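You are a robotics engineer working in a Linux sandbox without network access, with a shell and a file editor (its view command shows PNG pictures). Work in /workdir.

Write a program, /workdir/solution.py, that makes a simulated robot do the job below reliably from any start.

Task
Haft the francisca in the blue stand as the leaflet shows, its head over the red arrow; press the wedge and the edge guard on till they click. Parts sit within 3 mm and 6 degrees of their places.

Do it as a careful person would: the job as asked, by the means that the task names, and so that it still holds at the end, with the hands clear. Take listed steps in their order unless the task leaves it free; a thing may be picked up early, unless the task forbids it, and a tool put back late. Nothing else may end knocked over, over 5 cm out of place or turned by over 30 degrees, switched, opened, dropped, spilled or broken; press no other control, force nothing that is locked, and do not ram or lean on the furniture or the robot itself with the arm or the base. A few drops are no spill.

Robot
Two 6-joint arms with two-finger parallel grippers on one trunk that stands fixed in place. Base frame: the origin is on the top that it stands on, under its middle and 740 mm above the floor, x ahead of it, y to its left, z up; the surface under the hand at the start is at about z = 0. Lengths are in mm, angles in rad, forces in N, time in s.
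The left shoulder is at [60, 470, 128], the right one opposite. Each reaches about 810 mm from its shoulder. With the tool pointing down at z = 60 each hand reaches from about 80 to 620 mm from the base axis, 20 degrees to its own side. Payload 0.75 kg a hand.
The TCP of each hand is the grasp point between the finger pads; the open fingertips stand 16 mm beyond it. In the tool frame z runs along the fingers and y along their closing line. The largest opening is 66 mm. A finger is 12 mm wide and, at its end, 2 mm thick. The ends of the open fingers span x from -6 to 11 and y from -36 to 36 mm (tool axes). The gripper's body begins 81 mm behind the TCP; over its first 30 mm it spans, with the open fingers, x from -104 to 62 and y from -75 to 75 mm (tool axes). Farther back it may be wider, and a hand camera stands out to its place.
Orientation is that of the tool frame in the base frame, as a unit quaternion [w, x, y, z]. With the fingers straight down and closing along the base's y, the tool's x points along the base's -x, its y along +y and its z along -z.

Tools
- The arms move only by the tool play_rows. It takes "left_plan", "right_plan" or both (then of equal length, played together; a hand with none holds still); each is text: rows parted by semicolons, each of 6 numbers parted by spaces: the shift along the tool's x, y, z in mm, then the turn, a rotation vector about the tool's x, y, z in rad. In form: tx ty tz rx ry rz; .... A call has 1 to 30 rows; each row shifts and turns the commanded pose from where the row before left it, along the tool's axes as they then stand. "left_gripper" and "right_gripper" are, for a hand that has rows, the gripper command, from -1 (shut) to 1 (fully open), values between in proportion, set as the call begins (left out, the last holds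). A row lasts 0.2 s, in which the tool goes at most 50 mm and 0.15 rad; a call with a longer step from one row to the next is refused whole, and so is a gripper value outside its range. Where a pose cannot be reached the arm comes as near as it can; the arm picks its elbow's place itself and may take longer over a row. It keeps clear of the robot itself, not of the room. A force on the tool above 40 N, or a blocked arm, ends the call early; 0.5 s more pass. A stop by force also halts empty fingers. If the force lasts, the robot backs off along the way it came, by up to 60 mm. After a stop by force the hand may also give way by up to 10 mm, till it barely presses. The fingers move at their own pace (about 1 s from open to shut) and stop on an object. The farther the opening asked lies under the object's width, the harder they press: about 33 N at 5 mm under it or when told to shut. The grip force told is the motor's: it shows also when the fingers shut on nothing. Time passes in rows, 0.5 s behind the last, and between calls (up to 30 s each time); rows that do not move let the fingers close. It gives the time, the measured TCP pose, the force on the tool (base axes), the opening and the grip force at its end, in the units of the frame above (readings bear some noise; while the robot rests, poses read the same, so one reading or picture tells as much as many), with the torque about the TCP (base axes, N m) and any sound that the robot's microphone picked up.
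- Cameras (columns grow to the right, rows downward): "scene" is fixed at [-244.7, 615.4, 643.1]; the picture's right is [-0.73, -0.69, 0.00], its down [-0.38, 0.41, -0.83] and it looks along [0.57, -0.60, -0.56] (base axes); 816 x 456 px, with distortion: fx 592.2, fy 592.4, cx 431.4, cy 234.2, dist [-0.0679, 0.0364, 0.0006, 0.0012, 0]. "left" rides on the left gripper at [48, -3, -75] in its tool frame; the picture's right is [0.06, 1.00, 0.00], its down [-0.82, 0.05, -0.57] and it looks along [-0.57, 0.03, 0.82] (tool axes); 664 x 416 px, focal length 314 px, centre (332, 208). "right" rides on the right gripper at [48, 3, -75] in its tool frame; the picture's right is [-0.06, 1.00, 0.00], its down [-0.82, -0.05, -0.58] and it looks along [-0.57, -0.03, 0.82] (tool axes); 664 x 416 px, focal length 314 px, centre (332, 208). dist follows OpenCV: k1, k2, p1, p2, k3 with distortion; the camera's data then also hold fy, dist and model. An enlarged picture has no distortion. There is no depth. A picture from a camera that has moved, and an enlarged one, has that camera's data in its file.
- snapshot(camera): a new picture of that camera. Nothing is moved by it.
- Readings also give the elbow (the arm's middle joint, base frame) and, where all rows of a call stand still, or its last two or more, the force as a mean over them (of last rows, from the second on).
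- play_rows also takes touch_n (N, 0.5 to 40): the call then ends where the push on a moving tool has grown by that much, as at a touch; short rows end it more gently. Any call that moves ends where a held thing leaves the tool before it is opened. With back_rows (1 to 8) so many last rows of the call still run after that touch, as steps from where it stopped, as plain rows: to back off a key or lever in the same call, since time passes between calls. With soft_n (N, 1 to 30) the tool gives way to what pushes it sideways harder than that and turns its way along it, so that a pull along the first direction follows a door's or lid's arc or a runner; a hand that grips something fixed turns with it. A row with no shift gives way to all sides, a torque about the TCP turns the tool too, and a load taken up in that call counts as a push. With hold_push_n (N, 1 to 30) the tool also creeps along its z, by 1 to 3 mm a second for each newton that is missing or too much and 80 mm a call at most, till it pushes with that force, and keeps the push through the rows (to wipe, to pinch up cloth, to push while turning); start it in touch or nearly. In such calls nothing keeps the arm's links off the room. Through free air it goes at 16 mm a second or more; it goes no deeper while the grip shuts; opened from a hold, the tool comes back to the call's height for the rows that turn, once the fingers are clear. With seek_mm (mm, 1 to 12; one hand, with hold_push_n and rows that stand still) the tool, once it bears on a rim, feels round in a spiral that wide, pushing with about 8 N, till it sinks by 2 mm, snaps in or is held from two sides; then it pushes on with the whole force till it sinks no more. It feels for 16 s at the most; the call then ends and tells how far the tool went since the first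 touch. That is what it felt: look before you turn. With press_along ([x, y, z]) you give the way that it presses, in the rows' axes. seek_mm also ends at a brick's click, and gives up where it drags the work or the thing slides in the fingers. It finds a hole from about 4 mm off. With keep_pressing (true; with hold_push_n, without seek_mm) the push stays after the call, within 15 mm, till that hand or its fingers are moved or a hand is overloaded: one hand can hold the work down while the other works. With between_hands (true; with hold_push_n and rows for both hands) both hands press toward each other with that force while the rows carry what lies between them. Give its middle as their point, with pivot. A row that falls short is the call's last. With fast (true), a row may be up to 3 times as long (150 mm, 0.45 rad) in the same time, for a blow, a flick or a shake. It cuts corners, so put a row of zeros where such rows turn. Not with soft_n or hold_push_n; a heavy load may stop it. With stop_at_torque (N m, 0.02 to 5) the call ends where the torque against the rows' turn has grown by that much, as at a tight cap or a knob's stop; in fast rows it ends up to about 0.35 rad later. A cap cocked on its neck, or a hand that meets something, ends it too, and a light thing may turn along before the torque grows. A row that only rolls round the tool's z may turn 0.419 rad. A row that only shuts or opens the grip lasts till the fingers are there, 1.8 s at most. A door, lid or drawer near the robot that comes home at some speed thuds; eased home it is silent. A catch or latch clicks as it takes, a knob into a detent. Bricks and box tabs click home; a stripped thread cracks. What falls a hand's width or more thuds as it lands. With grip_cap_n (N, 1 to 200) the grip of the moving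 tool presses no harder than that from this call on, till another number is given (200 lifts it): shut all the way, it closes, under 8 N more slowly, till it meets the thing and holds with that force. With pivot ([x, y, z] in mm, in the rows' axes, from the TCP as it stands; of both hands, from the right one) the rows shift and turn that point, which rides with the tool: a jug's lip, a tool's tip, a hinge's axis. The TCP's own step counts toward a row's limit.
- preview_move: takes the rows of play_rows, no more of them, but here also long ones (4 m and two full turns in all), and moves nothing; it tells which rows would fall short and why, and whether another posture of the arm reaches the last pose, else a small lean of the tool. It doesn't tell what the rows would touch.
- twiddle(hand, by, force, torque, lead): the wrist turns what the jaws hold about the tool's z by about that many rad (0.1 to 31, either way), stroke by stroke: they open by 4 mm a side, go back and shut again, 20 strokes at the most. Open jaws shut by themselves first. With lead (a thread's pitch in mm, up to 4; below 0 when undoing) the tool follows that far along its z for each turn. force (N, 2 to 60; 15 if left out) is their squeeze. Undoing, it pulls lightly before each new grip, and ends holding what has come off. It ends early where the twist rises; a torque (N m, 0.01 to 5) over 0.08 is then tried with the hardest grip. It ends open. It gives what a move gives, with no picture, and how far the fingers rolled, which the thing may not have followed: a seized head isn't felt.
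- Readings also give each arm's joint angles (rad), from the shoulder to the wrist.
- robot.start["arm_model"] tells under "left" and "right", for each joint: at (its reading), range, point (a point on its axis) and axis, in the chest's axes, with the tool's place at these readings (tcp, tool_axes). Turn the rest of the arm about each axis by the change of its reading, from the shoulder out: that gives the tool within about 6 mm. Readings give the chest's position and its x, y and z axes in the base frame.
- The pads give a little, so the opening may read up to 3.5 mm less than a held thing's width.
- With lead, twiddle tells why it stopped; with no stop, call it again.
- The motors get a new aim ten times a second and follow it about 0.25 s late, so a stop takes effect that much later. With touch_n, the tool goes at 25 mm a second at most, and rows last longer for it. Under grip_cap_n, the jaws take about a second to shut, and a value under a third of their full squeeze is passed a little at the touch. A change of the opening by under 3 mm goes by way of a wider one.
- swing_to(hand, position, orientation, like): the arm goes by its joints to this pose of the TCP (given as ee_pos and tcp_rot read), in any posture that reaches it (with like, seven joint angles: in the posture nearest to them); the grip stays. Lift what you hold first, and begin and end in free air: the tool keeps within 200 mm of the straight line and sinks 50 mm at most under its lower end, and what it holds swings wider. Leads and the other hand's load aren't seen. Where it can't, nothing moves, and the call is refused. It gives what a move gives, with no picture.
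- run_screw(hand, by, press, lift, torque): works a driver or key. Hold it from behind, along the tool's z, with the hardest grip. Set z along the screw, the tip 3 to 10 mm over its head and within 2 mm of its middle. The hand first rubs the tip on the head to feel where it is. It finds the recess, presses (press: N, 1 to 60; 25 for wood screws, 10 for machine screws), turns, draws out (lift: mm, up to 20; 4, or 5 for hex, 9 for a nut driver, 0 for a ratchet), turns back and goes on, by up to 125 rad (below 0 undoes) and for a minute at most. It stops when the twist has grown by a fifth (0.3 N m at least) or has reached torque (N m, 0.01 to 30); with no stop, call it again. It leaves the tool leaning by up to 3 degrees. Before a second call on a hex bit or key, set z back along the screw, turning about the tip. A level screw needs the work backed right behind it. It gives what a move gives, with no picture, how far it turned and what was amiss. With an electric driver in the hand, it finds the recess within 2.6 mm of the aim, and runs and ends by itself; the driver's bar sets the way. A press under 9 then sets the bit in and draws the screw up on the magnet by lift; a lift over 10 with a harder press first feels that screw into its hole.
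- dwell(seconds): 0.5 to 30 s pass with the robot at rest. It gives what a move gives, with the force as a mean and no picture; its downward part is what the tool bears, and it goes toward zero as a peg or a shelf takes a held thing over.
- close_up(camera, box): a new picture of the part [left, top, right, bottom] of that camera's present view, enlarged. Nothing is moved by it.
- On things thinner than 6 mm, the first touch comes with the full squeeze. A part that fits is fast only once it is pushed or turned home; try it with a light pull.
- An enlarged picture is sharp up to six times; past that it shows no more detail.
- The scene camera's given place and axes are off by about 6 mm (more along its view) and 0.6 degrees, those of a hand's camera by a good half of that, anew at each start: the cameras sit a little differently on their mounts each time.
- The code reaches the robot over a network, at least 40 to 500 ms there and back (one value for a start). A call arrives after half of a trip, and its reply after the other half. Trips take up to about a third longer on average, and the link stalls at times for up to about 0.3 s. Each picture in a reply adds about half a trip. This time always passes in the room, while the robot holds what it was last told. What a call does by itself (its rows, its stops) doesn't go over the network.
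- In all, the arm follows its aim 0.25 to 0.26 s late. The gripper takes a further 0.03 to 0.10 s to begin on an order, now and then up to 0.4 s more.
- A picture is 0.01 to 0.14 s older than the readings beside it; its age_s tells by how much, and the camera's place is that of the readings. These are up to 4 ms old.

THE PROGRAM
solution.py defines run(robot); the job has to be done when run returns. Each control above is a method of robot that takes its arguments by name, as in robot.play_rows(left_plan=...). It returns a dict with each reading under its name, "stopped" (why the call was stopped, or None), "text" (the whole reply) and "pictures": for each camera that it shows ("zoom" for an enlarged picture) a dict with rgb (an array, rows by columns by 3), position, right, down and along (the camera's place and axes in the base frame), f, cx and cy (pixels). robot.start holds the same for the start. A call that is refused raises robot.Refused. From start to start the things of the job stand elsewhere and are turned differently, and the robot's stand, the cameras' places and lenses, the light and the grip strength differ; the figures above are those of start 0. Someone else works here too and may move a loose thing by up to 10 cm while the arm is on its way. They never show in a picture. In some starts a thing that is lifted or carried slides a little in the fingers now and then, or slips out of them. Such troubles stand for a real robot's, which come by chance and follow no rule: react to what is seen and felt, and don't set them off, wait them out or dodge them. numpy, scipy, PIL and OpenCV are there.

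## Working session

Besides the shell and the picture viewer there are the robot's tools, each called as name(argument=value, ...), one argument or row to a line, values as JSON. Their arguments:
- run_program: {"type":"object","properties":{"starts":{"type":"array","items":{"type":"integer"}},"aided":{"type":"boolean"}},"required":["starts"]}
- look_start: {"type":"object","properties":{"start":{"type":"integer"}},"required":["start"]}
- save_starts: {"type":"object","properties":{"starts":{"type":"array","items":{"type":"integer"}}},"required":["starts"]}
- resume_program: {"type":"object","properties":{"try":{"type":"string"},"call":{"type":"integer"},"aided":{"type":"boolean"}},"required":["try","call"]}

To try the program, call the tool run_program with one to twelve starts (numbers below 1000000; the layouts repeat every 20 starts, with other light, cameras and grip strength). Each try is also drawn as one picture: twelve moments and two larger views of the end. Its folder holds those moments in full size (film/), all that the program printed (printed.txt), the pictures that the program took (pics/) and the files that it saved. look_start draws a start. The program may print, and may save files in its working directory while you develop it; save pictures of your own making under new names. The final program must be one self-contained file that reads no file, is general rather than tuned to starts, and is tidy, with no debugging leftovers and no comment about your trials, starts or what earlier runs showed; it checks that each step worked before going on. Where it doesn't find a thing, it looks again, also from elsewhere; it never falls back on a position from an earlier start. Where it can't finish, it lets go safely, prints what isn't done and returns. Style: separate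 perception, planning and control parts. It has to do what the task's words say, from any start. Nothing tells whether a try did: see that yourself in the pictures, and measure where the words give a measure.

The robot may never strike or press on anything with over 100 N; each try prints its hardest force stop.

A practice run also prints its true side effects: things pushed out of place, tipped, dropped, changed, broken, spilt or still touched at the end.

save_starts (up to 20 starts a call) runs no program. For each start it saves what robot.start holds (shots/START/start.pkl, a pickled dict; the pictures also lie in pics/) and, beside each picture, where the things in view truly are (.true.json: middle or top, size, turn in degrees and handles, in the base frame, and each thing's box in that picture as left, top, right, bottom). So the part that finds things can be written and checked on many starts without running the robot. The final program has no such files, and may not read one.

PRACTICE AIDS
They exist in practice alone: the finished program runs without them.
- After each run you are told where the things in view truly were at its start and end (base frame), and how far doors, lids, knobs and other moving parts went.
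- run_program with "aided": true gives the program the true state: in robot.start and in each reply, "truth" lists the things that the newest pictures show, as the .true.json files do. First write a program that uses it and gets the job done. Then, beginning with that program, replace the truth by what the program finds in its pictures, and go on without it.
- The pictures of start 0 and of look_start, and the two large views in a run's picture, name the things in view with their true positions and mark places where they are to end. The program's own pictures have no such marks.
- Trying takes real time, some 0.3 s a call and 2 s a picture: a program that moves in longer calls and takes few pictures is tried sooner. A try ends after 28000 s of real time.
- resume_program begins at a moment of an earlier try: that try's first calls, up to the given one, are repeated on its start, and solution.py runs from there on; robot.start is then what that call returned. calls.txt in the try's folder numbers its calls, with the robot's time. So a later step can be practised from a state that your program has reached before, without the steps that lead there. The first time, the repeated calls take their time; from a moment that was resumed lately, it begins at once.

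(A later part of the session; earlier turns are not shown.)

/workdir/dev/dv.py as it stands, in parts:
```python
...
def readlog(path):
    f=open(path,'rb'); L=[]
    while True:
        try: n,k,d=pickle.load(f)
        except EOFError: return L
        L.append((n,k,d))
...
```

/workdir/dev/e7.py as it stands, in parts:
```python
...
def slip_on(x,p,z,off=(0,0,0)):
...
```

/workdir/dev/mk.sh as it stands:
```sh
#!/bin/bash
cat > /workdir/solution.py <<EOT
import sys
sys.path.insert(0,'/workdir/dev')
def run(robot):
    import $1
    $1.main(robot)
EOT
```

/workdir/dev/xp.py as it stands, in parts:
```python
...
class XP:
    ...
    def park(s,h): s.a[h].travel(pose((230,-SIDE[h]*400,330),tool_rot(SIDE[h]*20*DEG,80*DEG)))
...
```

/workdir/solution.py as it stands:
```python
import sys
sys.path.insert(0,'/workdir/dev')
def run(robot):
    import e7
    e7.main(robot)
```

```bash
cd /workdir/dev/src; cat g_plan.py h_grasp.py k_control.py
```

```text
# ======================================================================================
# Planning
# ======================================================================================

def finger_points():
    """Points on the finger at +y, as it stands when shut."""
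    sections = [(16, -1, 8.8, 0, 1.3), (-34, -16, 19.3, 3.4, 21.7), (-49, -26, 32, 2.5, 26), (-81, -22, 25, 2.5, 26)]
    z, *limits = np.array(sections[::-1]).T
    points = []
    for at in (16, 12, 8, 3, -2, -8, -14, -21, -28, -35, -42, -49, -59, -70):
        x0, x1, y0, y1 = (np.interp(at, z, limit) for limit in limits)
        points += [(x, y, at) for x in np.linspace(x0, x1, 3 if at > -25 else 4) for y in (y0, y1)]
    return np.array(points)


FINGER_POINTS = finger_points()
LINK_POINTS = [np.vstack([solid.surface(spacing) for solid in solids])
               for solids, spacing in ((UPPER_ARM_SOLIDS[1:], 45), (FOREARM_SOLIDS, 40), (GRIPPER_SOLIDS, 19))]
PART_POINTS = {kind: np.vstack([solid.surface(10) for solid in solids]) for kind, solids in SOLIDS.items()}
FAR = 30.0


def distances(points, solids, far=FAR):
    """Each point's least distance from the solids, up to far."""
    flat = points.reshape(-1, 3)
    least = np.full(len(flat), far)
    columns, low, high = np.ascontiguousarray(flat.T), flat.min(0), flat.max(0)
    for solid in solids:
        reach = np.abs(solid.t[:3, :3]) @ solid.half + far
        a, b = solid.t[:3, 3] - reach, solid.t[:3, 3] + reach
        if (a < high).all() and (b > low).all():
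            near = np.nonzero((columns[2] < b[2]) & (columns[1] > a[1]) & (columns[1] < b[1])
                              & (columns[0] > a[0]) & (columns[0] < b[0]) & (columns[2] > a[2]))[0]
            least[near] = np.minimum(least[near], solid.distance(flat[near]))
    return least.reshape(points.shape[:-1])


def clearance(points, solids, far=FAR):
    return distances(points, solids, far).min(-1)


def hand_clearance(tools, opening, solids, fine=False):
    """The room left round a hand. In fine work a little room at the finger tips counts for more."""
    finger = FINGER_POINTS + np.multiply.outer(opening, Y / 2)[..., None, :]
    gain = np.interp(FINGER_POINTS[:, 2], [-30, 12], [1.2, 4]) if fine else 1.0
    room = np.minimum(*((distances(apply(tools, finger * [1, s, 1]), solids) * gain).min(-1) for s in (1, -1)))
    return np.minimum(room, clearance(apply(tools, LINK_POINTS[2]), solids, FAR + 3) - 3)


def arm_clearance(side, q, opening, solids, load=None, fine=False):
    """The room left round a whole arm, with the points of its load (tool axes), in these postures."""
    upper, fore, tool = arm_frames(side, q)
    links = np.concatenate([apply(upper, LINK_POINTS[0]), apply(fore, LINK_POINTS[1])], -2)
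    room = np.minimum(hand_clearance(tool, opening, solids, fine), clearance(links, solids, FAR + 5) - 5)
    front = LINK_POINTS[2][LINK_POINTS[2][:, 2] > -150]
    if load is not None:
        room = np.minimum(room, clearance(apply(tool, load), solids))
        front = np.vstack([front, load[::4]])
    own = np.minimum(clearance(apply(inv(fore) @ tool, front), FOREARM_SOLIDS[:2]) * 3,
                     clearance(apply(inv(upper) @ tool, front), UPPER_ARM_SOLIDS))
    return np.where(joint_room(q) < 0, -FAR, np.minimum(room, own))


def line(a, b, spacing=10.0):
    """Poses on the straight way from a to b, both included."""
    turn = log_rot(a[:3, :3].T @ b[:3, :3])
    count = int(max(np.linalg.norm(b[:3, 3] - a[:3, 3]), 200 * np.linalg.norm(turn)) / spacing) + 2
    return np.array([pose(a[:3, 3] + s * (b[:3, 3] - a[:3, 3]), a[:3, :3] @ exp_rot(s * turn))
                     for s in np.linspace(0, 1, count)])


def joint_line(a, b, spacing=0.05):
    return np.linspace(a, b, int(np.abs((b - a) * [1, 1, 0.8, 0.5, 0.5, 0.4]).max() / spacing) + 2)


def smooth(q):
    """Whether the joints follow a row of near poses without a leap or a limit."""
    return joint_room(q).min() >= 0 and np.abs(np.diff(q, axis=0)).max(initial=0) < 0.22


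class Router:
    """Finds a way of one arm, in its joints, that keeps clear of the solids."""

    def __init__(self, side, opening, solids, load=None):
        self.room = functools.partial(arm_clearance, side, opening=opening, solids=solids, load=load)
        self.side, self.random = side, np.random.default_rng(0)

    def free(self, a, b):
        """Whether a leg keeps the margin, which shrinks to the room that there is at the way's ends."""
        q = joint_line(a, b)
        need = np.min([room - 1 + 60 * np.abs(q - end).max(1) for end, room in self.ends], 0)
        return bool((self.room(q) >= np.minimum(need, self.margin)).all())

    def route(self, start, goal):
        start = np.clip(start, JOINT_LOW, JOINT_HIGH)
        self.ends = list(zip((start, goal), self.room(np.array([start, goal]))))
        for self.margin in (27.0, 16.0):
            corners = [start, goal] if self.free(start, goal) else self.search(start, goal)
            if corners:
                corners = self.shorten(corners)
                return np.vstack([joint_line(a, b) for a, b in zip(corners, corners[1:])])
        return None

    def search(self, start, goal):
        """Grows a tree from either end, at first by lifting and backing the hand, till they meet."""
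        trees = [[[start]], [[goal]]]
        hints = [(k, inverse(self.side, shifted(t, up * Z - back * t[:3, 2])))
                 for up, back in ((90, 0), (40, 70), (180, 40), (0, 120), (260, 0))
                 for k, t in enumerate(forward(self.side, np.array([start, goal])))]
        for n in range(400):
            k, q = hints[n] if n < len(hints) else (n % 2, None)
            branch = trees[k][0]
            if q is None:
                branch = trees[k][self.random.integers(len(trees[k]))]
                q = branch[-1] + self.random.normal(size=6) * [0.35, 0.3, 0.35, 0.7, 0.5, 0.7]
            q = np.clip(q, JOINT_LOW, JOINT_HIGH)
            if self.room(q[None])[0] < self.margin or not self.free(branch[-1], q):
                continue
            trees[k].append(branch + [q])
            for other in sorted(trees[1 - k], key=lambda path: np.abs(path[-1] - q).sum())[:3]:
                if self.free(q, other[-1]):
                    return (trees[k][-1] + other[::-1])[::1 - 2 * k]
        return None

    def shorten(self, corners):
        kept, i = [corners[0]], 0
        while i < len(corners) - 1:
            i = next(j for j in range(len(corners) - 1, i, -1) if j == i + 1 or self.free(corners[i], corners[j]))
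            kept.append(corners[i])
        return kept


PAD = np.array([3.5, 0.0, 8.0])
BACK_OFF, LIFT, LEAST_ROOM = 50.0, 70.0, 6.0


def pinches(kind):
    """Where the pads may hold a part: point, closing direction, width, how deep in the jaws, cost."""
    if kind == "head":
        return ([((x, 0, 28), Y, 17.9 - 0.124 * x, deep, abs(x - 44) / 15 + (6 - deep) / 10)
                 for x in (44, 50, 56) for deep in (0, 3, 6)] + [((40, 0, 25), Z, 26, deep, 2.0) for deep in (-4, 0)])
    if kind == "wedge":
        return ([((0, 0, 37), Y, 6.3, 0, 0.0)]
                + [((0, y, 36), X, 20, -3, 1.0) for y in (-3, 3)])
    if kind == "guard":
        return ([((x, 0, z), Y, 13.2, 0, abs(x) / 15 + z / 10) for x in (-20, 0, 20) for z in (0, 5)]
                + [((x, y, 0), Z, 27.6, 0, 2.0 + abs(x) / 15) for x in (-20, 0, 20) for y in (-4, 4)])
    a, b = MESHES[kind].high[:2] if kind != "haft" else (15, 10.9)
    spots = {"haft": [(z, 8, abs(z - 150) / 40) for z in (120, 150, 180)],
             "ring": [(s * z, 0, (z - 4.5) / 2) for z in (4.5, 6, 8) for s in (1, -1)],
             "collar": [(z, 2, abs(z) / 12) for z in (-9, -3, 3, 9)],
             "grip": [(z, 5, abs(z) / 30) for z in (-36, -18, 0, 18, 36)]}[kind]
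    return [((0, 0, z), rot_z(turn)[:, 0], 2 * np.hypot(a * np.cos(turn), b * np.sin(turn)), deep,
             cost + 0.8 * np.sin(2 * turn) ** 2 + 0.2 * np.cos(turn) ** 2)
            for turn in np.arange(12) * 15 * DEG for z, deep, cost in spots]


@functools.cache
def grasps(kind):
    """Tool poses in a part's frame at which it can be held, with their widths and costs."""
    quarter = np.array([0, 12, 24, 34, 45, 57, 68, 80])
    angles = np.unique(np.r_[quarter, 180 - quarter, 180 + quarter, 360 - quarter, 90, 270] % 360) * DEG
    tools, widths, costs = [], [], []
    for point, closing, width, deep, cost in pinches(kind):
        for y in (closing, -closing):
            x = Z if abs(y[2]) < 0.9 else X
            tools.append(pose(point, np.c_[x, y, cross(x, y)] @ rot_y(angles)) @ pose(deep * Z - PAD))
            widths += [width] * len(angles)
            costs += [cost] * len(angles)
    tools, widths, costs = np.vstack(tools), np.array(widths), np.array(costs)
    fits = hand_clearance(tools, widths + 7, SOLIDS[kind]) > 1.5
    return tools[fits], widths[fits], costs[fits]


def crowding(room):
    """The cost of working with this much room."""
    return np.where(room < LEAST_ROOM, np.inf, np.maximum(18 - room, 0) / 6)


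def awkwardness(q):
    return np.where(joint_room(q) < 0, np.inf, np.maximum(0.25 - joint_room(q), 0) * 4)


class Placing:
    """The poses that a part passes on its way home, the first in free air, and the solids round them."""

    def __init__(self, way, solids):
        self.way, self.solids = np.array(way), solids


class Carry:
    """A hand, its grasp of a part and the way in which it sets the part down."""

    def __init__(self, side, grasp, width, opening, way, cost):
        self.side, self.grasp, self.width, self.opening, self.way, self.cost = side, grasp, width, opening, way, cost


def screen(side, tools, opening, solids):
    """The cost of each tool pose taken by itself."""
    q = inverse(side, tools)
    cost = awkwardness(q)
    able = np.isfinite(cost)
    if able.any():
        cost[able] += crowding(hand_clearance(tools[able], opening[able], solids, True))
    return cost


def way_cost(side, corners, opening, solids):
    """The cost of the tool's straight ways from corner to corner."""
    q = inverse(side, np.vstack([line(a, b, 12) for a, b in zip(corners, corners[1:])]))
    if not smooth(q):
        return np.inf
    return awkwardness(q).max() + crowding(arm_clearance(side, q, opening, solids, fine=True).min())


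def pick_corners(tool):
    return [tool @ pose(-BACK_OFF * Z), tool, shifted(tool, LIFT * Z)]


def place_corners(way, grasp):
    return [*(way @ grasp), way[-1] @ grasp @ pose(-BACK_OFF * Z)]


def plan_carry(kind, start, solids, placing, sides=HANDS):
    """The best hand and grasp that both pick a part up at start and place it, or None."""
    tools, widths, costs = grasps(kind)
    options = []
    for side, symmetry in itertools.product(sides, SYMMETRIES[kind]):
        way = placing.way @ symmetry
        cost = costs + sum(awkwardness(inverse(side, t @ tools)) for t in (start, way[0], way[-1]))
        cost[(start @ tools)[:, 2, 2] > -0.1] = np.inf
        k = np.nonzero(np.isfinite(cost))[0]
        for t, around in ((way[-1], placing.solids), (start, solids)):
            room = screen(side, t @ tools[k], widths[k] + 10, around)
            cost[k] += room
            k = k[np.isfinite(room)]
        options += [(cost[i], side, i, way) for i in k]
    best = None
    for rough, side, i, way in sorted(options, key=lambda option: option[0])[:60]:
        if best and rough > best.cost + 0.5:
            break
        picks = [(way_cost(side, pick_corners(start @ tools[i]), widths[i] + more, solids) + extra, widths[i] + more)
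                 for more, extra in ((22, 0.0), (11, 0.7))]
        cost = costs[i] + min(picks)[0] + way_cost(side, place_corners(way, tools[i]), widths[i] + 10, placing.solids)
        if cost < (best.cost if best else np.inf):
            best = Carry(side, tools[i], widths[i], min(picks)[1], way, cost)
    return best


def camera_tools(arm, target, ranges, pitches, headings):
    """Tool poses from which a hand's camera has the target a little above the finger tips' line."""
    rots = tool_rot(*np.array(list(itertools.product(headings, pitches))).T)
    sight = arm.mount.t[:3, :3] @ unit([0, -0.2, 1])
    return np.vstack([pose(target - rots @ (arm.mount.t[:3, 3] + r * sight), rots) for r in ranges])


def viewpoints(arm, target, solids, sights, across=None, ranges=(190, 240, 300), pitches=range(35, 101, 13)):
    """Tool poses for looking at a target, best first: clear, with the sights in view, and across a line."""
    side = arm.side
    tools = camera_tools(arm, target, ranges, np.array(pitches) * DEG, np.arange(-180, 180, 15) * DEG)
    q = inverse(side, tools)
    tools, q = tools[joint_room(q) > 0.05], q[joint_room(q) > 0.05]
    if not len(q):
        return []
    room = arm_clearance(side, q, OPEN, solids)
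    tools, q, room = tools[room > 18], q[room > 18], room[room > 18]
    if not len(q):
        return []
    eyes = (tools @ arm.mount.t)[:, :3, 3]
    rays = np.array(sights)[None] - eyes[:, None]
    along = eyes[:, None, None] + rays[:, :, None] * np.linspace(0.2, 0.85, 14)[:, None]
    cost = 4 * (clearance(along, solids) < 3).mean(1) + (FAR - room) / 12 + np.linalg.norm(target - eyes, axis=1) / 300
    cost += awkwardness(q) + 0.1 * np.abs(q - arm.posture).sum(1)
    if across is not None:
        cost += 3 * ((target - eyes) @ unit(across) / np.linalg.norm(target - eyes, axis=1)) ** 2
    return list(tools[np.argsort(cost)])


# ======================================================================================
# Control
# ======================================================================================

class Trouble(Exception):
    """A step did not work."""


class Arm:
    """Drives one arm so that its tool truly gets where it is sent, in spite of sag and friction."""

    def __init__(self, robot, world, side):
        self.robot, self.world, self.side, self.state = robot, world, side, world.arms[side]
        self.sag = np.array([0, -0.8, -0.5, 0, 0, 0]) * DEG
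        self.friction = np.array([0.27, 0.58, 0.6, 0.22, 0.22, 0.27]) * DEG
        self.aim, self.aim_known, self.heard = self.state.q + self.sag, False, ""

    def note(self, reply):
        for state in self.world.arms.values():
            state.update(reply)
        self.heard += " ".join(row for row in reply["text"].split("\n") if "sound" in row or "heard" in row)
        return reply

    def anchor(self):
        """Tells the robot the commanded pose outright, which a stop leaves known only roughly."""
        if not self.aim_known:
            t, q = forward(self.side, self.aim), self.aim
            x, y, z, w = Rotation.from_matrix(t[:3, :3]).as_quat()
            self.note(self.robot.swing_to(hand=self.side, position=t[:3, 3].tolist(), orientation=[w, x, y, z],
                                          like=[*q[:2].tolist(), 0.0, *q[2:].tolist()]))
            self.aim_known = True

    def play(self, aims, speed=40.0, **options):
        """Sends joint aims as rows of at most this length. Returns why the arm stopped, or None."""
        dense = np.vstack([joint_line(a, b, 0.01)[1:] for a, b in zip([self.aim, *aims], aims)])
        tools = forward(self.side, np.vstack([self.aim, dense]))
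        shifts = np.linalg.norm(np.diff(tools[:, :3, 3], axis=0), axis=1)
        turns = Rotation.from_matrix(np.swapaxes(tools[:-1, :3, :3], 1, 2) @ tools[1:, :3, :3]).magnitude()
        way = np.cumsum(np.maximum(shifts / speed, turns / min(0.11, speed / 250)))
        marks = np.unique(np.r_[np.searchsorted(way, np.arange(1, way[-1])), len(way) - 1])
        for first in range(0, len(marks), 30):
            q = np.vstack([self.aim, dense[marks[first:first + 30]]])
            t = forward(self.side, q)
            rows = ";".join(" ".join("%.5f" % v for v in gap(a, b)) for a, b in zip(t, t[1:]))
            reply = self.note(self.robot.play_rows(**{self.side + "_plan": rows}, **options))
            self.aim = q[-1]
            if reply["stopped"]:
                self.aim, self.aim_known = self.state.q + self.sag, False
                return reply["stopped"]
        return None

    def follow(self, tools, free=True, force=None, **options):
        """Takes the tool through true poses. In free air the sag is learnt from where it ends."""
        q = self.state.calibration.joints(np.asarray(tools))
        lead = np.clip(np.diff(np.vstack([self.state.q, q]), axis=0) / (0.12 * DEG), -1, 1)
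        stopped = self.play(q + self.sag + lead * self.friction, **options)
        if free and not stopped:
            short = (np.abs(lead[-1]) > 0.7) * np.clip(q[-1] - self.state.q, -2 * DEG, 2 * DEG)
            self.sag += short * [0.3, 0.6, 0.6, 0.4, 0.4, 0.3]
            self.friction = np.clip(self.friction + 0.08 * short * lead[-1], 0.1 * DEG, DEG)
        return stopped

    def settle(self, t, mm=0.9, tries=4):
        """Corrects the tool's pose till it is this near to t."""
        for _ in range(tries):
            shift, turn = distance(self.state.t, t)
            if shift < mm and turn < mm * DEG:
                return
            if self.follow([t]):
                raise Trouble("the %s arm is blocked" % self.side)

    def slide(self, t, **options):
        """Moves the tool straight to t."""
        return self.follow(line(self.state.t, t)[1:], **options)

    def grip(self, opening):
        command = float(np.clip(2 * opening / OPEN - 1, -1, 1))
        self.note(self.robot.play_rows(**{self.side + "_plan": "0 0 0 0 0 0", self.side + "_gripper": command}))

    def obstacles(self):
        return self.world.solids(but=[self.state.held]) + self.world.arms[OTHER[self.side]].solids()

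    def travel(self, t):
        """Takes the tool to t by a way that is clear of all things."""
        state, held = self.state, self.state.held
        load = apply(held.node.t, PART_POINTS[held.kind]) if held else None
        q = Router(self.side, state.width, self.obstacles(), load).route(state.posture, inverse(self.side, t))
        if q is None:
            raise Trouble("the %s arm finds no clear way" % self.side)
        self.anchor()
        stopped = self.follow(forward(self.side, q[1:]), speed=22.0 if held else 36.0)
        if stopped:
            raise Trouble(stopped)
```

```bash
cd /workdir/dev; cat lib.py dv.py xp.py e6.py e7.py vw.py t10.py t14.py; cat ../runs/010_start17/calls.txt | tail -30
```

```text
"""dev loader: executes the source parts in one namespace"""
import glob,os,json,pickle,sys
_d=os.path.dirname(os.path.abspath(__file__))
for _f in sorted(glob.glob(_d+'/src/*.py')):
    exec(compile(open(_f).read(),_f,'exec'),globals())
np.set_printoptions(suppress=True,precision=2,linewidth=200)
def loadpic(f):
    c=json.load(open(f.replace('.png','.json'))); c={k:np.array(v) if isinstance(v,list) else v for k,v in c.items()}
    c['rgb']=cv2.imread(f)[:,:,::-1].copy(); return c
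def campose(c):
    u,_,vt=np.linalg.svd(np.c_[c['right'],c['down'],c['along']]); return pose(c['position'],u@vt)
def overlay(view,bodies,others=(),up=1,gamma=0.7,count=900):
    im=(255*(view.rgb/255.)**gamma).astype(np.uint8)
    im=cv2.resize(im,None,fx=up,fy=up,interpolation=cv2.INTER_CUBIC)
    tri=view.triangles(dict.fromkeys([*bodies,*others,*view.blockers]))
    for b in bodies:
        if not view.may_show(b): continue
        p,n,_=edge_points(view,b,tri,count)
        for u,v in (view.pixels(p)+.5)*up-.5: im[int(round(v)),int(round(u))]=(0,255,0) 
    return im
def sheet(ims,cols=2,name='a',scale=1):
    if scale!=1: ims=[cv2.resize(i,None,fx=scale,fy=scale,interpolation=cv2.INTER_AREA) for i in ims]
    h=max(i.shape[0] for i in ims); w=max(i.shape[1] for i in ims)
    W=np.zeros((h*((len(ims)+cols-1)//cols),w*cols,3),np.uint8)
    for k,i in enumerate(ims): W[h*(k//cols):h*(k//cols)+i.shape[0],w*(k%cols):w*(k%cols)+i.shape[1]]=i
    cv2.imwrite(f'/workdir/pics/{name}.png',W[:,:,::-1])
def truth(s):
    return json.load(open(f'/workdir/shots/{s%20}/pics/000_scene.true.json'))['things']
"""dev helpers"""
from lib import *
import lib,time
KIND={'haft':'haft','ring':'ring','grip':'grip','collar':'collar','head':'head','wedge':'wedge','guard':'guard'}
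def from_truth(w,T):
    h=[t for t in T if 'haft' in t['name']][0]['centre']; w.stand.t=pose(np.array(h)+[120,26,-25])
    for k in PLACES: getattr(w,k).put(w.stand.t@PLACES[k],mm=2,deg=4)
    rings=list(w.rings)
    for t in T:
        k=t['name'].split()[-1]
        if k=='leaflet': w.leaflet=Body(LEAFLET,Node(pose(t['centre'][:2]+[0],rot_z(t['yaw']*DEG))))
        elif k not in PLACES:
            p=rings.pop(0) if k=='ring' else getattr(w,k); p.put(pose(t['centre'],rot_z(t['yaw']*DEG)@rot_x(t['tilt']*DEG)),mm=2,deg=4)
class Rec:
    """records calls for replay"""
    def __init__(s,robot):
        s.r=robot; s.start=robot.start; s.Refused=robot.Refused; s.f=open('log.pkl','wb'); s.n=0; s.put('start',{},robot.start)
    def put(s,n,k,r):
        d=dict(r); d['pictures']={c:{**{a:b for a,b in p.items() if a!='rgb'},'png':cv2.imencode('.png',p['rgb'])[1]} for c,p in d.get('pictures',{}).items()}
        pickle.dump((n,k,d),s.f); s.f.flush(); s.last=r
    def __getattr__(s,n):
        def f(**k):
            r=getattr(s.r,n)(**k); s.n+=1; s.put(n,k,r); return r
        return f
def readlog(path):
    f=open(path,'rb'); L=[]
    while True:
        try: n,k,d=pickle.load(f)
        except EOFError: return L
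        L.append((n,k,d))
def withrgb(d):
    d=dict(d); d['pictures']={c:{**p,'rgb':cv2.imdecode(p['png'],1)} for c,p in d['pictures'].items()}; return d
def save(name,im): cv2.imwrite(name+'.png',im[:,:,::-1])
def P(t): return np.r_[t[:3,3].round(1)]
def G(a,b): g=gap(a,b); return np.r_[g[:3],g[3:]/DEG].round(1)
from dv import *
class XP:
    def __init__(s,robot,state=None):
        s.r=Rec(robot); s.k=0
        if state: s.w,aims=pickle.load(open(state,'rb'))
        else: s.w=World(robot.start); from_truth(s.w,robot.start['truth'])
        w=s.w; s.e=Eyes(s.r,w); s.a={h:Arm(s.r,w,h) for h in HANDS}
        if state:
            s.r.start=pickle.load(open('/workdir/shots/17/start.pkl','rb'))
            for h in HANDS: s.a[h].sag,s.a[h].aim,s.a[h].aim_known=aims[h]
    def save(s,name):
        pickle.dump((s.w,{h:(a.sag,a.aim,a.aim_known) for h,a in s.a.items()}),open(name,'wb')); print('saved',name,'call',s.r.n)
    def show(s,name,views,bodies):
        ims=[overlay(v,bodies,s.w.known_parts()+s.w.fixtures,count=250) for v in views]; s.k+=1
        h=max(i.shape[0] for i in ims); save('o%02d_%s'%(s.k,name),np.hstack([np.pad(i,((0,h-i.shape[0]),(0,0),(0,0))) for i in ims]))
    def park(s,h): s.a[h].travel(pose((230,-SIDE[h]*400,330),tool_rot(SIDE[h]*20*DEG,80*DEG)))
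    def calibrate(s):
        w=s.w
        for h in HANDS: s.e.find_mount(h,s.e.view(h,s.r.start['pictures'][h]))
        for h in HANDS: s.park(h)
        c=w.stand.t[:3,3]
        for h in HANDS:
            for hd,pt,dy in ((60,95,0),(15,70,0),(100,60,0),(60,100,-SIDE[h]*150)):
                tg=c+[-20,dy,0]; T=camera_tools(w.arms[h],tg,(330,280,240),[pt*DEG],[SIDE[h]*hd*DEG])
                ok=arm_clearance(h,inverse(h,T),66.,s.a[h].obstacles())>25
                if not ok.any(): print('skip view',h,hd); continue
                s.a[h].travel(T[ok][0]); t0=w.arms[h].t; v=s.e.view(h); good,f=s.e.locate_hand(h,v); print(h,good,round(f.support(),2),G(t0,w.arms[h].t))
            s.park(h)
    def pick(s,p,c):
        a=s.a[c.side]; st=a.state; w=s.w
        a.travel(pick_corners(p.t@c.grasp)[0]); a.grip(c.opening); v=s.e.view(c.side); t0=p.t
        p.put(p.t,mm=3,deg=6); f=Fit([v],w.fixtures+[p],[st.node,p.node],(5,3,1.5),w.known_parts()); s.e.learn(f); print('pre',p.kind,round(f.support(p),2),G(t0,p.t)); s.show('pre_'+p.kind,[v],[p]+w.fixtures)
        T=p.t@c.grasp; a.slide(T@pose(-10*Z),speed=15); a.slide(T,speed=10); a.settle(T); print(' at',G(T,st.t)); a.grip(0); print(' width',st.width,'want',round(c.width,1),G(T,st.t))
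        p.put(p.t,[st.node],2,4); st.held=p; a.slide(shifted(st.t,LIFT*Z),speed=15)
        v=s.e.view(c.side); t0=p.t; f=Fit([v],[p],[p.node],(5,3,1.5)); print(' held',round(f.support(p),2),G(t0,p.t),st.width); s.show('held_'+p.kind,[v],[p])
    def observer(s,c,target,sights):
        w=s.w; o=OTHER[c.side]; ghosts=[]
        for t in place_corners(c.way,c.grasp):
            fr=arm_frames(c.side,inverse(c.side,t)); ghosts+=[x.moved(f) for f,L in zip(fr,LINK_SOLIDS) for x in L]
        eye=(c.way[0]@c.grasp@w.arms[c.side].mount.t)[:3,3]
        T=viewpoints(w.arms[o],target,w.solids([w.arms[c.side].held])+ghosts,sights,target-eye)[0]; s.a[o].travel(T); return o
    def measure(s,p,side,refs,free,pts,name,wide=True):
        w=s.w; o=OTHER[side]; V=[s.e.view(side),s.e.zoom(o,pts,25)]+([s.e.view(o)] if wide else [])
        t0=p.t; p.node.expect(p.node.t,1.5,2); N=[w.arms[side].node,w.arms[o].node,p.node]+free; B=[p]+refs+w.arms[side].tips
        f=Fit(V,B,N,(5,3,1.5,1),w.known_parts()); s.e.learn(f); print(' meas',name,[round(f.support(b),2) for b in [p]+refs[:1]],G(t0,p.t)); s.show(name,V,B)
    def truth(s,cam='scene'):
        r=s.r.snapshot(camera=cam); print('  T:',' | '.join('%s %s y%d t%d'%(t['name'].split()[-1],t['centre'],t['yaw'],t['tilt']) for t in r['truth'] if t['centre'][2]>30 and t['name']!='leaflet'))
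from xp import *
def main(robot):
    x=XP(robot); w=x.w; x.calibrate(); x.save('s0.pkl')
    p=w.haft; H=w.stand.t@pose((0,0,-34),rot_z(-np.pi/2)); S=w.solids([p]); c=plan_carry('haft',p.t,S,Placing([shifted(H,62*Z),H],S))
    x.pick(p,c); a=x.a[c.side]; st=a.state; sock=w.stand.t[:3,3]+[0,0,20]
    x.observer(c,sock,[sock,sock+30*Z])
    tool=lambda t: t@inv(p.node.t)
    a.travel(tool(shifted(c.way[0],25*Z))); a.slide(tool(c.way[0]),speed=15)
    for i in range(2):
        x.measure(p,c.side,w.fixtures,[],[sock,sock+50*Z],'haft',i==0); a.settle(tool(c.way[0])); print(G(c.way[0],p.t))
    x.save('s1.pkl')
    for z in range(20,-70,-8):
        T=shifted(c.way[0],(z-28)*Z); stop=a.slide(tool(T),free=False,speed=10); print(z,G(T,p.t),st.force,stop)
        if p.t[2,3]-z>9: break
    x.truth(); a.slide(tool(p.t),free=False); x.save('s2.pkl'); a.grip(c.width+12); x.truth(); st.held=None; p.put(p.t,[w.stand],3,3)
    a.slide(st.t@pose(-60*Z)); x.truth(); x.save('s3.pkl')
from xp import *
def slip_on(x,p,z,off=(0,0,0)):
    w=x.w; H=w.haft.t; S=w.solids([p]); lo=-p.mesh.low[2]
    c=plan_carry(p.kind,p.t,S,Placing([H@pose((0,0,322+lo)),H@pose((0,0,z))],S)); sym=inv(H@pose((0,0,z)))@c.way[-1]; print(p.kind,c.side,c.cost)
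    x.pick(p,c); a=x.a[c.side]; st=a.state; tip=apply(H,(0,0,312)); sh=apply(H,(0,0,235))
    x.observer(c,(tip+sh)/2,[tip,sh]); at=lambda z,off=np.zeros(3): w.haft.t@pose(np.array([0,0,z])+off)@sym; tool=lambda t: t@inv(p.node.t)
    rel=lambda: G(at(0),p.t)
    a.travel(tool(at(345+lo))); a.slide(tool(at(322+lo)),speed=15); a.settle(tool(at(322+lo)))
    w.haft.node.expect(w.haft.node.t,1,.5); x.measure(p,c.side,[w.haft]+w.fixtures,[w.haft.node],[tip,tip+20*Z],p.kind); print(' hover',rel(),'haft',G(w.stand.t@pose((0,0,-44),rot_z(-np.pi/2)),w.haft.t)); a.settle(tool(at(322+lo)))
    stop=a.slide(tool(at(243+lo)),speed=12,free=False); print(' down',rel(),st.force,stop)
    if z<235:
        w.haft.node.expect(w.haft.node.t,.5,.3); x.measure(p,c.side,[w.haft]+w.fixtures,[w.haft.node],[sh,sh+20*Z],p.kind,False); print(' shoulder',rel())
        a.settle(tool(at(243+lo,off))); print(' set',rel())
        for zz in (235,230,225,220): stop=a.slide(tool(at(zz+lo,off)),speed=8,free=False); print(' ',zz,rel(),st.force,stop)
    x.save('s_%s_a.pkl'%p.kind)
    stop=a.slide(tool(at(z+10)),speed=12,free=False,touch_n=15); print(' near',rel(),st.force,stop)
    stop=a.slide(tool(at(z-6)),speed=8,free=False); print(' seat',rel(),st.force,stop)
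    a.slide(st.t,free=False); a.grip(c.width+10); st.held=None; p.put(at(z),w.haft.chain); a.slide(st.t@pose(-60*Z)); x.truth(); x.save('s_%s_b.pkl'%p.kind)
def main(robot):
    x=XP(robot,'/workdir/runs/009_start17/s3.pkl'); w=x.w
    w.haft.put(w.stand.t@pose((0,0,-44),rot_z(-np.pi/2)),[w.stand],1,1)
    slip_on(x,w.rings[1],75,np.array([0,2.5,0]))
    slip_on(x,w.grip,127)
import sys,glob,cv2,numpy as np
run=sys.argv[1]; pats=sys.argv[2:] or ['o*']
fs=[f for p in pats for f in sorted(glob.glob(f'/workdir/runs/{run}*/{p}.png'))]
ims=[cv2.imread(f) for f in fs]; W=max(i.shape[1] for i in ims)
rows=[];cur=[]
for i in ims:
    if sum(c.shape[1] for c in cur)+i.shape[1]>2000 and cur: rows.append(cur); cur=[]
    cur.append(i)
rows.append(cur)
R=[np.hstack([np.pad(i,((0,max(c.shape[0] for c in r)-i.shape[0]),(0,0),(0,0))) for i in r]) for r in rows]; W=max(r.shape[1] for r in R)
cv2.imwrite('/workdir/pics/a.png',np.vstack([np.pad(r,((0,0),(0,W-r.shape[1]),(0,0))) for r in R])); print([f.split('/')[-1] for f in fs])
from lib import *
from shape import shapefit
import inspect
def scene(s):
    c=loadpic(f'../shots/{s}/pics/000_scene.png'); n=Node(campose(c),7,.6); v=View(c,[n])
    N=Node(pose(np.array(truth(s)[0]['centre'])+[120,26,-25])); B=[Body(m,N) for m in FIXTURES.values()]
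    from t2 import aim
    aim(v,n,B,2); Fit([v],B,[n],(8,4,2)); return v,n,B
def build(P):
    lean=P['lean']*DEG
    pole=Mesh(turned_shell([(P['pr'],P['pr'],60),(P['pr'],P['pr'],700)],0,place=pose((P['px'],0,0),rot_y(-lean))))
    foot=Mesh(turned_shell([(P['fr'],P['fr'],0),(P['fr'],P['fr'],P['fh'])],0,place=pose((P['fx'],0,0))))
    leaf=Mesh(loft([np.array([(s*P['w'],P['y0'],P['z0']),(s*P['w'],P['y1'],P['z1']),(s*P['w'],P['y1']+1,P['z1']),(s*P['w'],P['y0']+1,P['z0'])]) for s in(-1,1)],0))
    return dict(pole=pole,foot=foot,leaf=leaf)
if __name__=='__main__':
    P=dict(lean=25,pr=21,px=15,fr=42,fh=35,fx=0,w=210,y0=-96,z0=0,y1=20,z1=265)
    ims=[]
    for s in (0,11,5,8):
        v,n,B=scene(s); L=[t for t in truth(s) if t['name']=='leaflet'][0]; LN=Node(pose(L['centre'][:2]+[0],rot_z(L['yaw']*DEG)))
        M=build(P); ims.append(overlay(v,B+[Body(M['pole']),Body(M['foot']),Body(M['leaf'],LN)],count=1500))
    sheet(ims)
from dv import *
for s in (17,19,7,14,10):
    st=pickle.load(open(f'../shots/{s}/start.pkl','rb')); w=World(st); from_truth(w,truth(s))
    H=w.stand.t@pose((0,0,-34),rot_z(-np.pi/2))
    def show(n,c,p,t0):
        if c is None: print(s,n,None,round(time.time()-t0,2)); return
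        a,b=p.t@c.grasp,c.way[-1]@c.grasp; hp=lambda t:(round(np.arctan2(t[1,2],t[0,2])/DEG),round(-np.arcsin(t[2,2])/DEG),round(t[2,0],1))
        print(s,n,c.side,round(c.cost,1),'w',round(c.width),round(c.opening),'pick',hp(a),'place',hp(b),c.grasp[:3,3],round(time.time()-t0,2))
    t0=time.time(); S=w.solids([w.haft]); show('haft',plan_carry('haft',w.haft.t,S,Placing([shifted(H,62*Z),H],S)),w.haft,t0)
    w.haft.put(H)
    for p,z in ((w.rings[0],75),(w.grip,127),(w.rings[1],179),(w.collar,249.5),(w.head,263.5)):
        t0=time.time(); S=w.solids([p]); show(p.kind,plan_carry(p.kind,p.t,S,Placing([H@pose((0,0,324-p.mesh.low[2])),H@pose((0,0,z))],S)),p,t0); p.put(H@pose((0,0,z)))
    p=w.wedge; t0=time.time(); S=w.solids([p]); show(p.kind,plan_carry(p.kind,p.t,S,Placing([H@pose((0,0,324)),H@pose((0,0,292))],S)),p,t0)
    p=w.guard; t0=time.time(); S=w.solids([p]); show(p.kind,plan_carry(p.kind,p.t,S,Placing([w.head.t@pose((x,0,39),rot_y(np.pi/2)) for x in (150,116)],S)),p,t0)
print({k:len(grasps(k)[0]) for k in MESHES})
112 155.8 s play_rows
113 156.9 s play_rows
114 157.8 s play_rows
115 158.7 s play_rows
116 159.6 s play_rows
117 160.5 s play_rows
118 160.7 s snapshot
119 160.9 s close_up
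120 161.2 s snapshot
121 162.4 s play_rows
122 163.3 s play_rows
123 164.4 s play_rows
124 165.2 s play_rows
125 167.3 s play_rows
126 167.5 s snapshot
127 167.7 s close_up
128 168.9 s play_rows
129 169.9 s play_rows
130 170.8 s play_rows
131 171.6 s play_rows
132 172.7 s play_rows
133 173.6 s play_rows
134 174.4 s play_rows
135 175.3 s play_rows
136 181.3 s play_rows
137 182.5 s play_rows
138 183.4 s play_rows
139 184.4 s play_rows
140 185.6 s play_rows
141 185.8 s snapshot
```

View /workdir/start0/pics/000_scene.png

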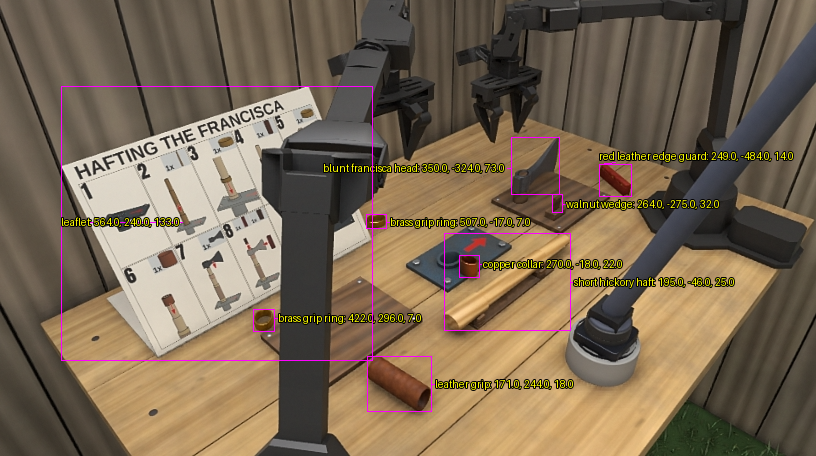

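```bash
cd /workdir/dev; cat > e8.py <<'EOF'
from xp import *
from e7 import slip_on
def main(robot):
    x=XP(robot,'/workdir/runs/010_start17/s_grip_b.pkl'); w=x.w
    slip_on(x,w.collar,249.5)
    x.park('left')
    slip_on(x,w.head,263.5)
    print(x.r.last['text'][:600])
EOF
./mk.sh e8; cat ../shots/17/pics/000_scene.true.json | python3 -c "
import json,sys
for t in json.load(sys.stdin)['things']: print({k:v for k,v in t.items() if k!='box'})"
```

```text
{'name': 'short hickory haft', 'centre': [195.0, 54.0, 25.0], 'size': [36.0, 27.0, 312.0], 'yaw': 0.0, 'tilt': 90, 'foot_top_z': [9.0, 42.0]}
{'name': 'brass grip ring', 'centre': [85.0, 136.0, 7.0], 'size': [38.0, 30.0, 14.0], 'yaw': 163.0, 'tilt': 0, 'foot_top_z': [0.0, 14.0]}
{'name': 'leather grip', 'centre': [471.0, 25.0, 45.0], 'size': [38.0, 30.0, 90.0], 'yaw': -91.0, 'tilt': 0, 'foot_top_z': [0.0, 90.0]}
{'name': 'brass grip ring', 'centre': [310.0, 297.0, 17.0], 'size': [38.0, 30.0, 14.0], 'yaw': -62.0, 'tilt': 0, 'foot_top_z': [10.0, 24.0]}
{'name': 'copper collar', 'centre': [83.0, 245.0, 14.0], 'size': [34.0, 25.0, 28.0], 'yaw': -19.0, 'tilt': 0, 'foot_top_z': [0.0, 28.0]}
{'name': 'blunt francisca head', 'centre': [350.0, -224.0, 73.0], 'size': [82.0, 28.0, 145.0], 'yaw': 91.0, 'tilt': 91, 'foot_top_z': [31.0, 116.0]}
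{'name': 'walnut wedge', 'centre': [265.0, -175.0, 32.0], 'size': [20.0, 7.0, 43.0], 'yaw': -90.0, 'tilt': 1, 'foot_top_z': [10.0, 53.0]}
{'name': 'red leather edge guard', 'centre': [157.0, -257.0, 14.0], 'size': [98.0, 15.0, 28.0], 'yaw': 134.0, 'tilt': 0, 'foot_top_z': [0.0, 28.0]}
{'name': 'leaflet', 'centre': [542.0, 405.0, 133.0], 'size': [420.0, 193.0, 265.0], 'yaw': -91.0, 'tilt': 0, 'foot_top_z': [0.0, 265.0]}
```

resume_program(
  try="010_start17",
  call=141,
  aided=true,
)

```text
start 17: the program crashed; ended at 253 s after 39 calls; force stops 1, the hardest at 40 N; side effects: fr head is still touched; picture: runs/011_start17/film.png
truly, at the start (base frame, mm): short hickory haft middle [195.0, 54.0, 25.0], turned 0.0 degrees; brass grip ring middle [85.0, 136.0, 7.0], turned 163.0 degrees; leather grip middle [471.0, 25.0, 45.0], turned -91.0 degrees; brass grip ring middle [310.0, 297.0, 17.0], turned -62.0 degrees; copper collar middle [83.0, 245.0, 14.0], turned -19.0 degrees; blunt francisca head middle [350.0, -224.0, 73.0], turned 91.0 degrees; walnut wedge middle [265.0, -175.0, 32.0], turned -90.0 degrees; red leather edge guard middle [157.0, -257.0, 14.0], turned 134.0 degrees; leaflet middle [542.0, 405.0, 133.0], turned -91.0 degrees
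truly, at the end (base frame, mm): short hickory haft middle [315.0, 80.0, 112.0], turned 90.0 degrees; brass grip ring middle [85.0, 136.0, 7.0], turned 163.0 degrees; copper collar middle [315.0, 80.0, 205.0], turned 88.0 degrees; blunt francisca head middle [349.0, -224.0, 74.0], turned 106.0 degrees; walnut wedge middle [265.0, -175.0, 32.0], turned -90.0 degrees; red leather edge guard middle [157.0, -257.0, 14.0], turned 134.0 degrees; leaflet middle [542.0, 405.0, 133.0], turned -91.0 degrees
collar left 0.7974724363156103
pre collar 0.71 [-1.5 -1.1 -0.2  0.  -0.8 -1. ]
 at [ 0.1  0.2  0.3  0.2 -0.2  0.2]
 width 23.9 want 24.8 [-0.9 -0.5  0.3 -0.1 -0.2  0.2]
 held 0.66 [ 0.8  0.4  0.6 -0.3  1.3  0.4] 23.9
 meas collar [0.58, 0.59] [ 1.2 -0.4  0.8  0.3 -0.3  2.4]
 hover [  0.7  -1.2 336.7   0.3  -0.4   3.6] haft [-0.4 -0.8  0.4 -0.1  0.  -0.3]
 down [ -1.3  -1.3 255.8  -0.2  -0.    0.1] [ 0.6 -0.4  3.5] None
saved s_collar_a.pkl call 20
 near [  0.3  -0.8 259.2  -0.3  -0.5  -0.2] [ 2.  -2.7 -3.2] None
 seat [ -3.3  -1.8 249.7  -0.2   0.9   0.5] [2.3 0.3 9.6] None
  T: haft [315.0, 80.0, 112.0] y90 t0 | grip [315.0, 81.0, 83.0] y-90 t0 | collar [315.0, 80.0, 205.0] y88 t0 | head [350.0, -224.0, 73.0] y91 t91 | wedge [265.0, -175.0, 32.0] y-90 t1
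saved s_collar_b.pkl call 26
head right 0.8
pre head 0.86 [-0.3  0.2  0.1 -0.5  1.  -0.1]
 at [ 0.6 -0.3 -0.  -0.2  0.  -0. ]
 width 13.9 want 11.0 [ 0.3 -1.1  0.2  0.2 -0.1 -0.3]
 held 0.65 [ -7.8   0.3 -10.9   0.7   2.9  -1.6] 13.1
Traceback (most recent call last):
  File "solution.py", line 5, in run
    e8.main(robot)
    ~~~~~~~^^^^^^^
  File "/workdir/dev/e8.py", line 7, in main
    slip_on(x,w.head,263.5)
    ~~~~~~~^^^^^^^^^^^^^^^^
  File "/workdir/dev/e7.py", line 8, in slip_on
    a.travel(tool(at(345+lo))); a.slide(tool(at(322+lo)),speed=15); a.settle(tool(at(322+lo)))
    ~~~~~~~~^^^^^^^^^^^^^^^^^^
  File "/workdir/dev/src/k_control.py", line 91, in travel
    raise Trouble("the %s arm finds no clear way" % self.side)
lib.Trouble: the right arm finds no clear way
```

```bash
cd /workdir/dev; python3 vw.py 011 'o*head*'; python3 - <<'EOF'
from dv import *
L=readlog('../runs/011_start17/log.pkl')
for i,(n,k,d) in enumerate(L[26:],26):
    if n=='play_rows': print(i,n,{a:b for a,b in k.items() if 'plan' not in a},d['right_ee_pos'],d['right_force'],d['right_gripper_width'],d['stopped'])
print(L[-4][2]['text'])
EOF
```

```text
['o04_pre_head.png', 'o05_held_head.png']
27 play_rows {} [247.6, 16.1, 295.0] [0.3, -3.2, 0.0] 39.1 None
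28 play_rows {} [348.1, -239.1, 438.8] [5.1, 1.3, 3.9] 39.1 None
29 play_rows {} [354.0, -260.7, 106.6] [1.7, -0.5, 2.7] 39.1 None
30 play_rows {'right_gripper': -0.0013333333333331865} [353.6, -261.3, 105.2] [1.3, -1.5, 4.0] 32.8 None
32 play_rows {} [351.3, -241.1, 72.1] [1.3, -0.8, 3.4] 32.8 None
33 play_rows {} [354.1, -234.6, 65.8] [-6.2, -4.6, 0.7] 32.8 None
34 play_rows {} [353.2, -236.1, 65.6] [7.2, 1.8, -3.6] 32.8 None
35 play_rows {} [351.7, -234.3, 64.9] [-2.5, -2.6, 1.1] 32.8 None
36 play_rows {'right_gripper': -1.0} [350.9, -234.4, 64.5] [-2.7, -1.4, 1.9] 13.9 None
37 play_rows {} [351.3, -240.1, 79.8] [-2.6, -5.6, 9.0] 13.1 stopped in row 5 (right hand): the force on the tool passed its limit at 40 N (the readings are from after the stop); the commanded pose is now the measured one
39 play_rows {} [351.5, -240.1, 79.7] [-3.0, -6.0, 7.6] 13.1 None
clock: 247.3
left_ee_pos: [227.8, 408.9, 331.3]
left_tcp_rot: [0.089, 0.16, 0.983, 0.009]
left_force: [0.4, -1.2, 1.4]
left_mean force: [1.11, -0.74, 0.49]
left_moment: [0.01, 0.0, -0.1]
left_gripper_width: 34.8
left_grasp_force: 0.0
left_joint angles: [0.419, -0.63, 0.0, 1.78, -0.065, 1.824, 0.075]
left_elbow: [-58.8, 519.7, 406.9]
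right_ee_pos: [350.9, -234.4, 64.5]
right_tcp_rot: [-0.214, 0.7, 0.648, 0.211]
right_force: [-2.7, -1.4, 1.9]
right_mean force: [-2.91, -2.2, 1.81]
right_moment: [-0.01, -0.01, -0.12]
right_gripper_width: 13.9
right_grasp_force: 32.7
right_joint angles: [0.398, 0.079, 0.0, 2.197, 0.841, 0.775, 1.454]
right_elbow: [138.3, -436.2, 422.5]
right joints allow a turn about the tool's z of: [1.571, -4.363]
chest position: [-0.0, 0.0, 127.9]
chest axes: [[1.0, 0.0, 0.0], [0.0, 1.0, 0.0], [0.0, 0.0, 1.0]]
```

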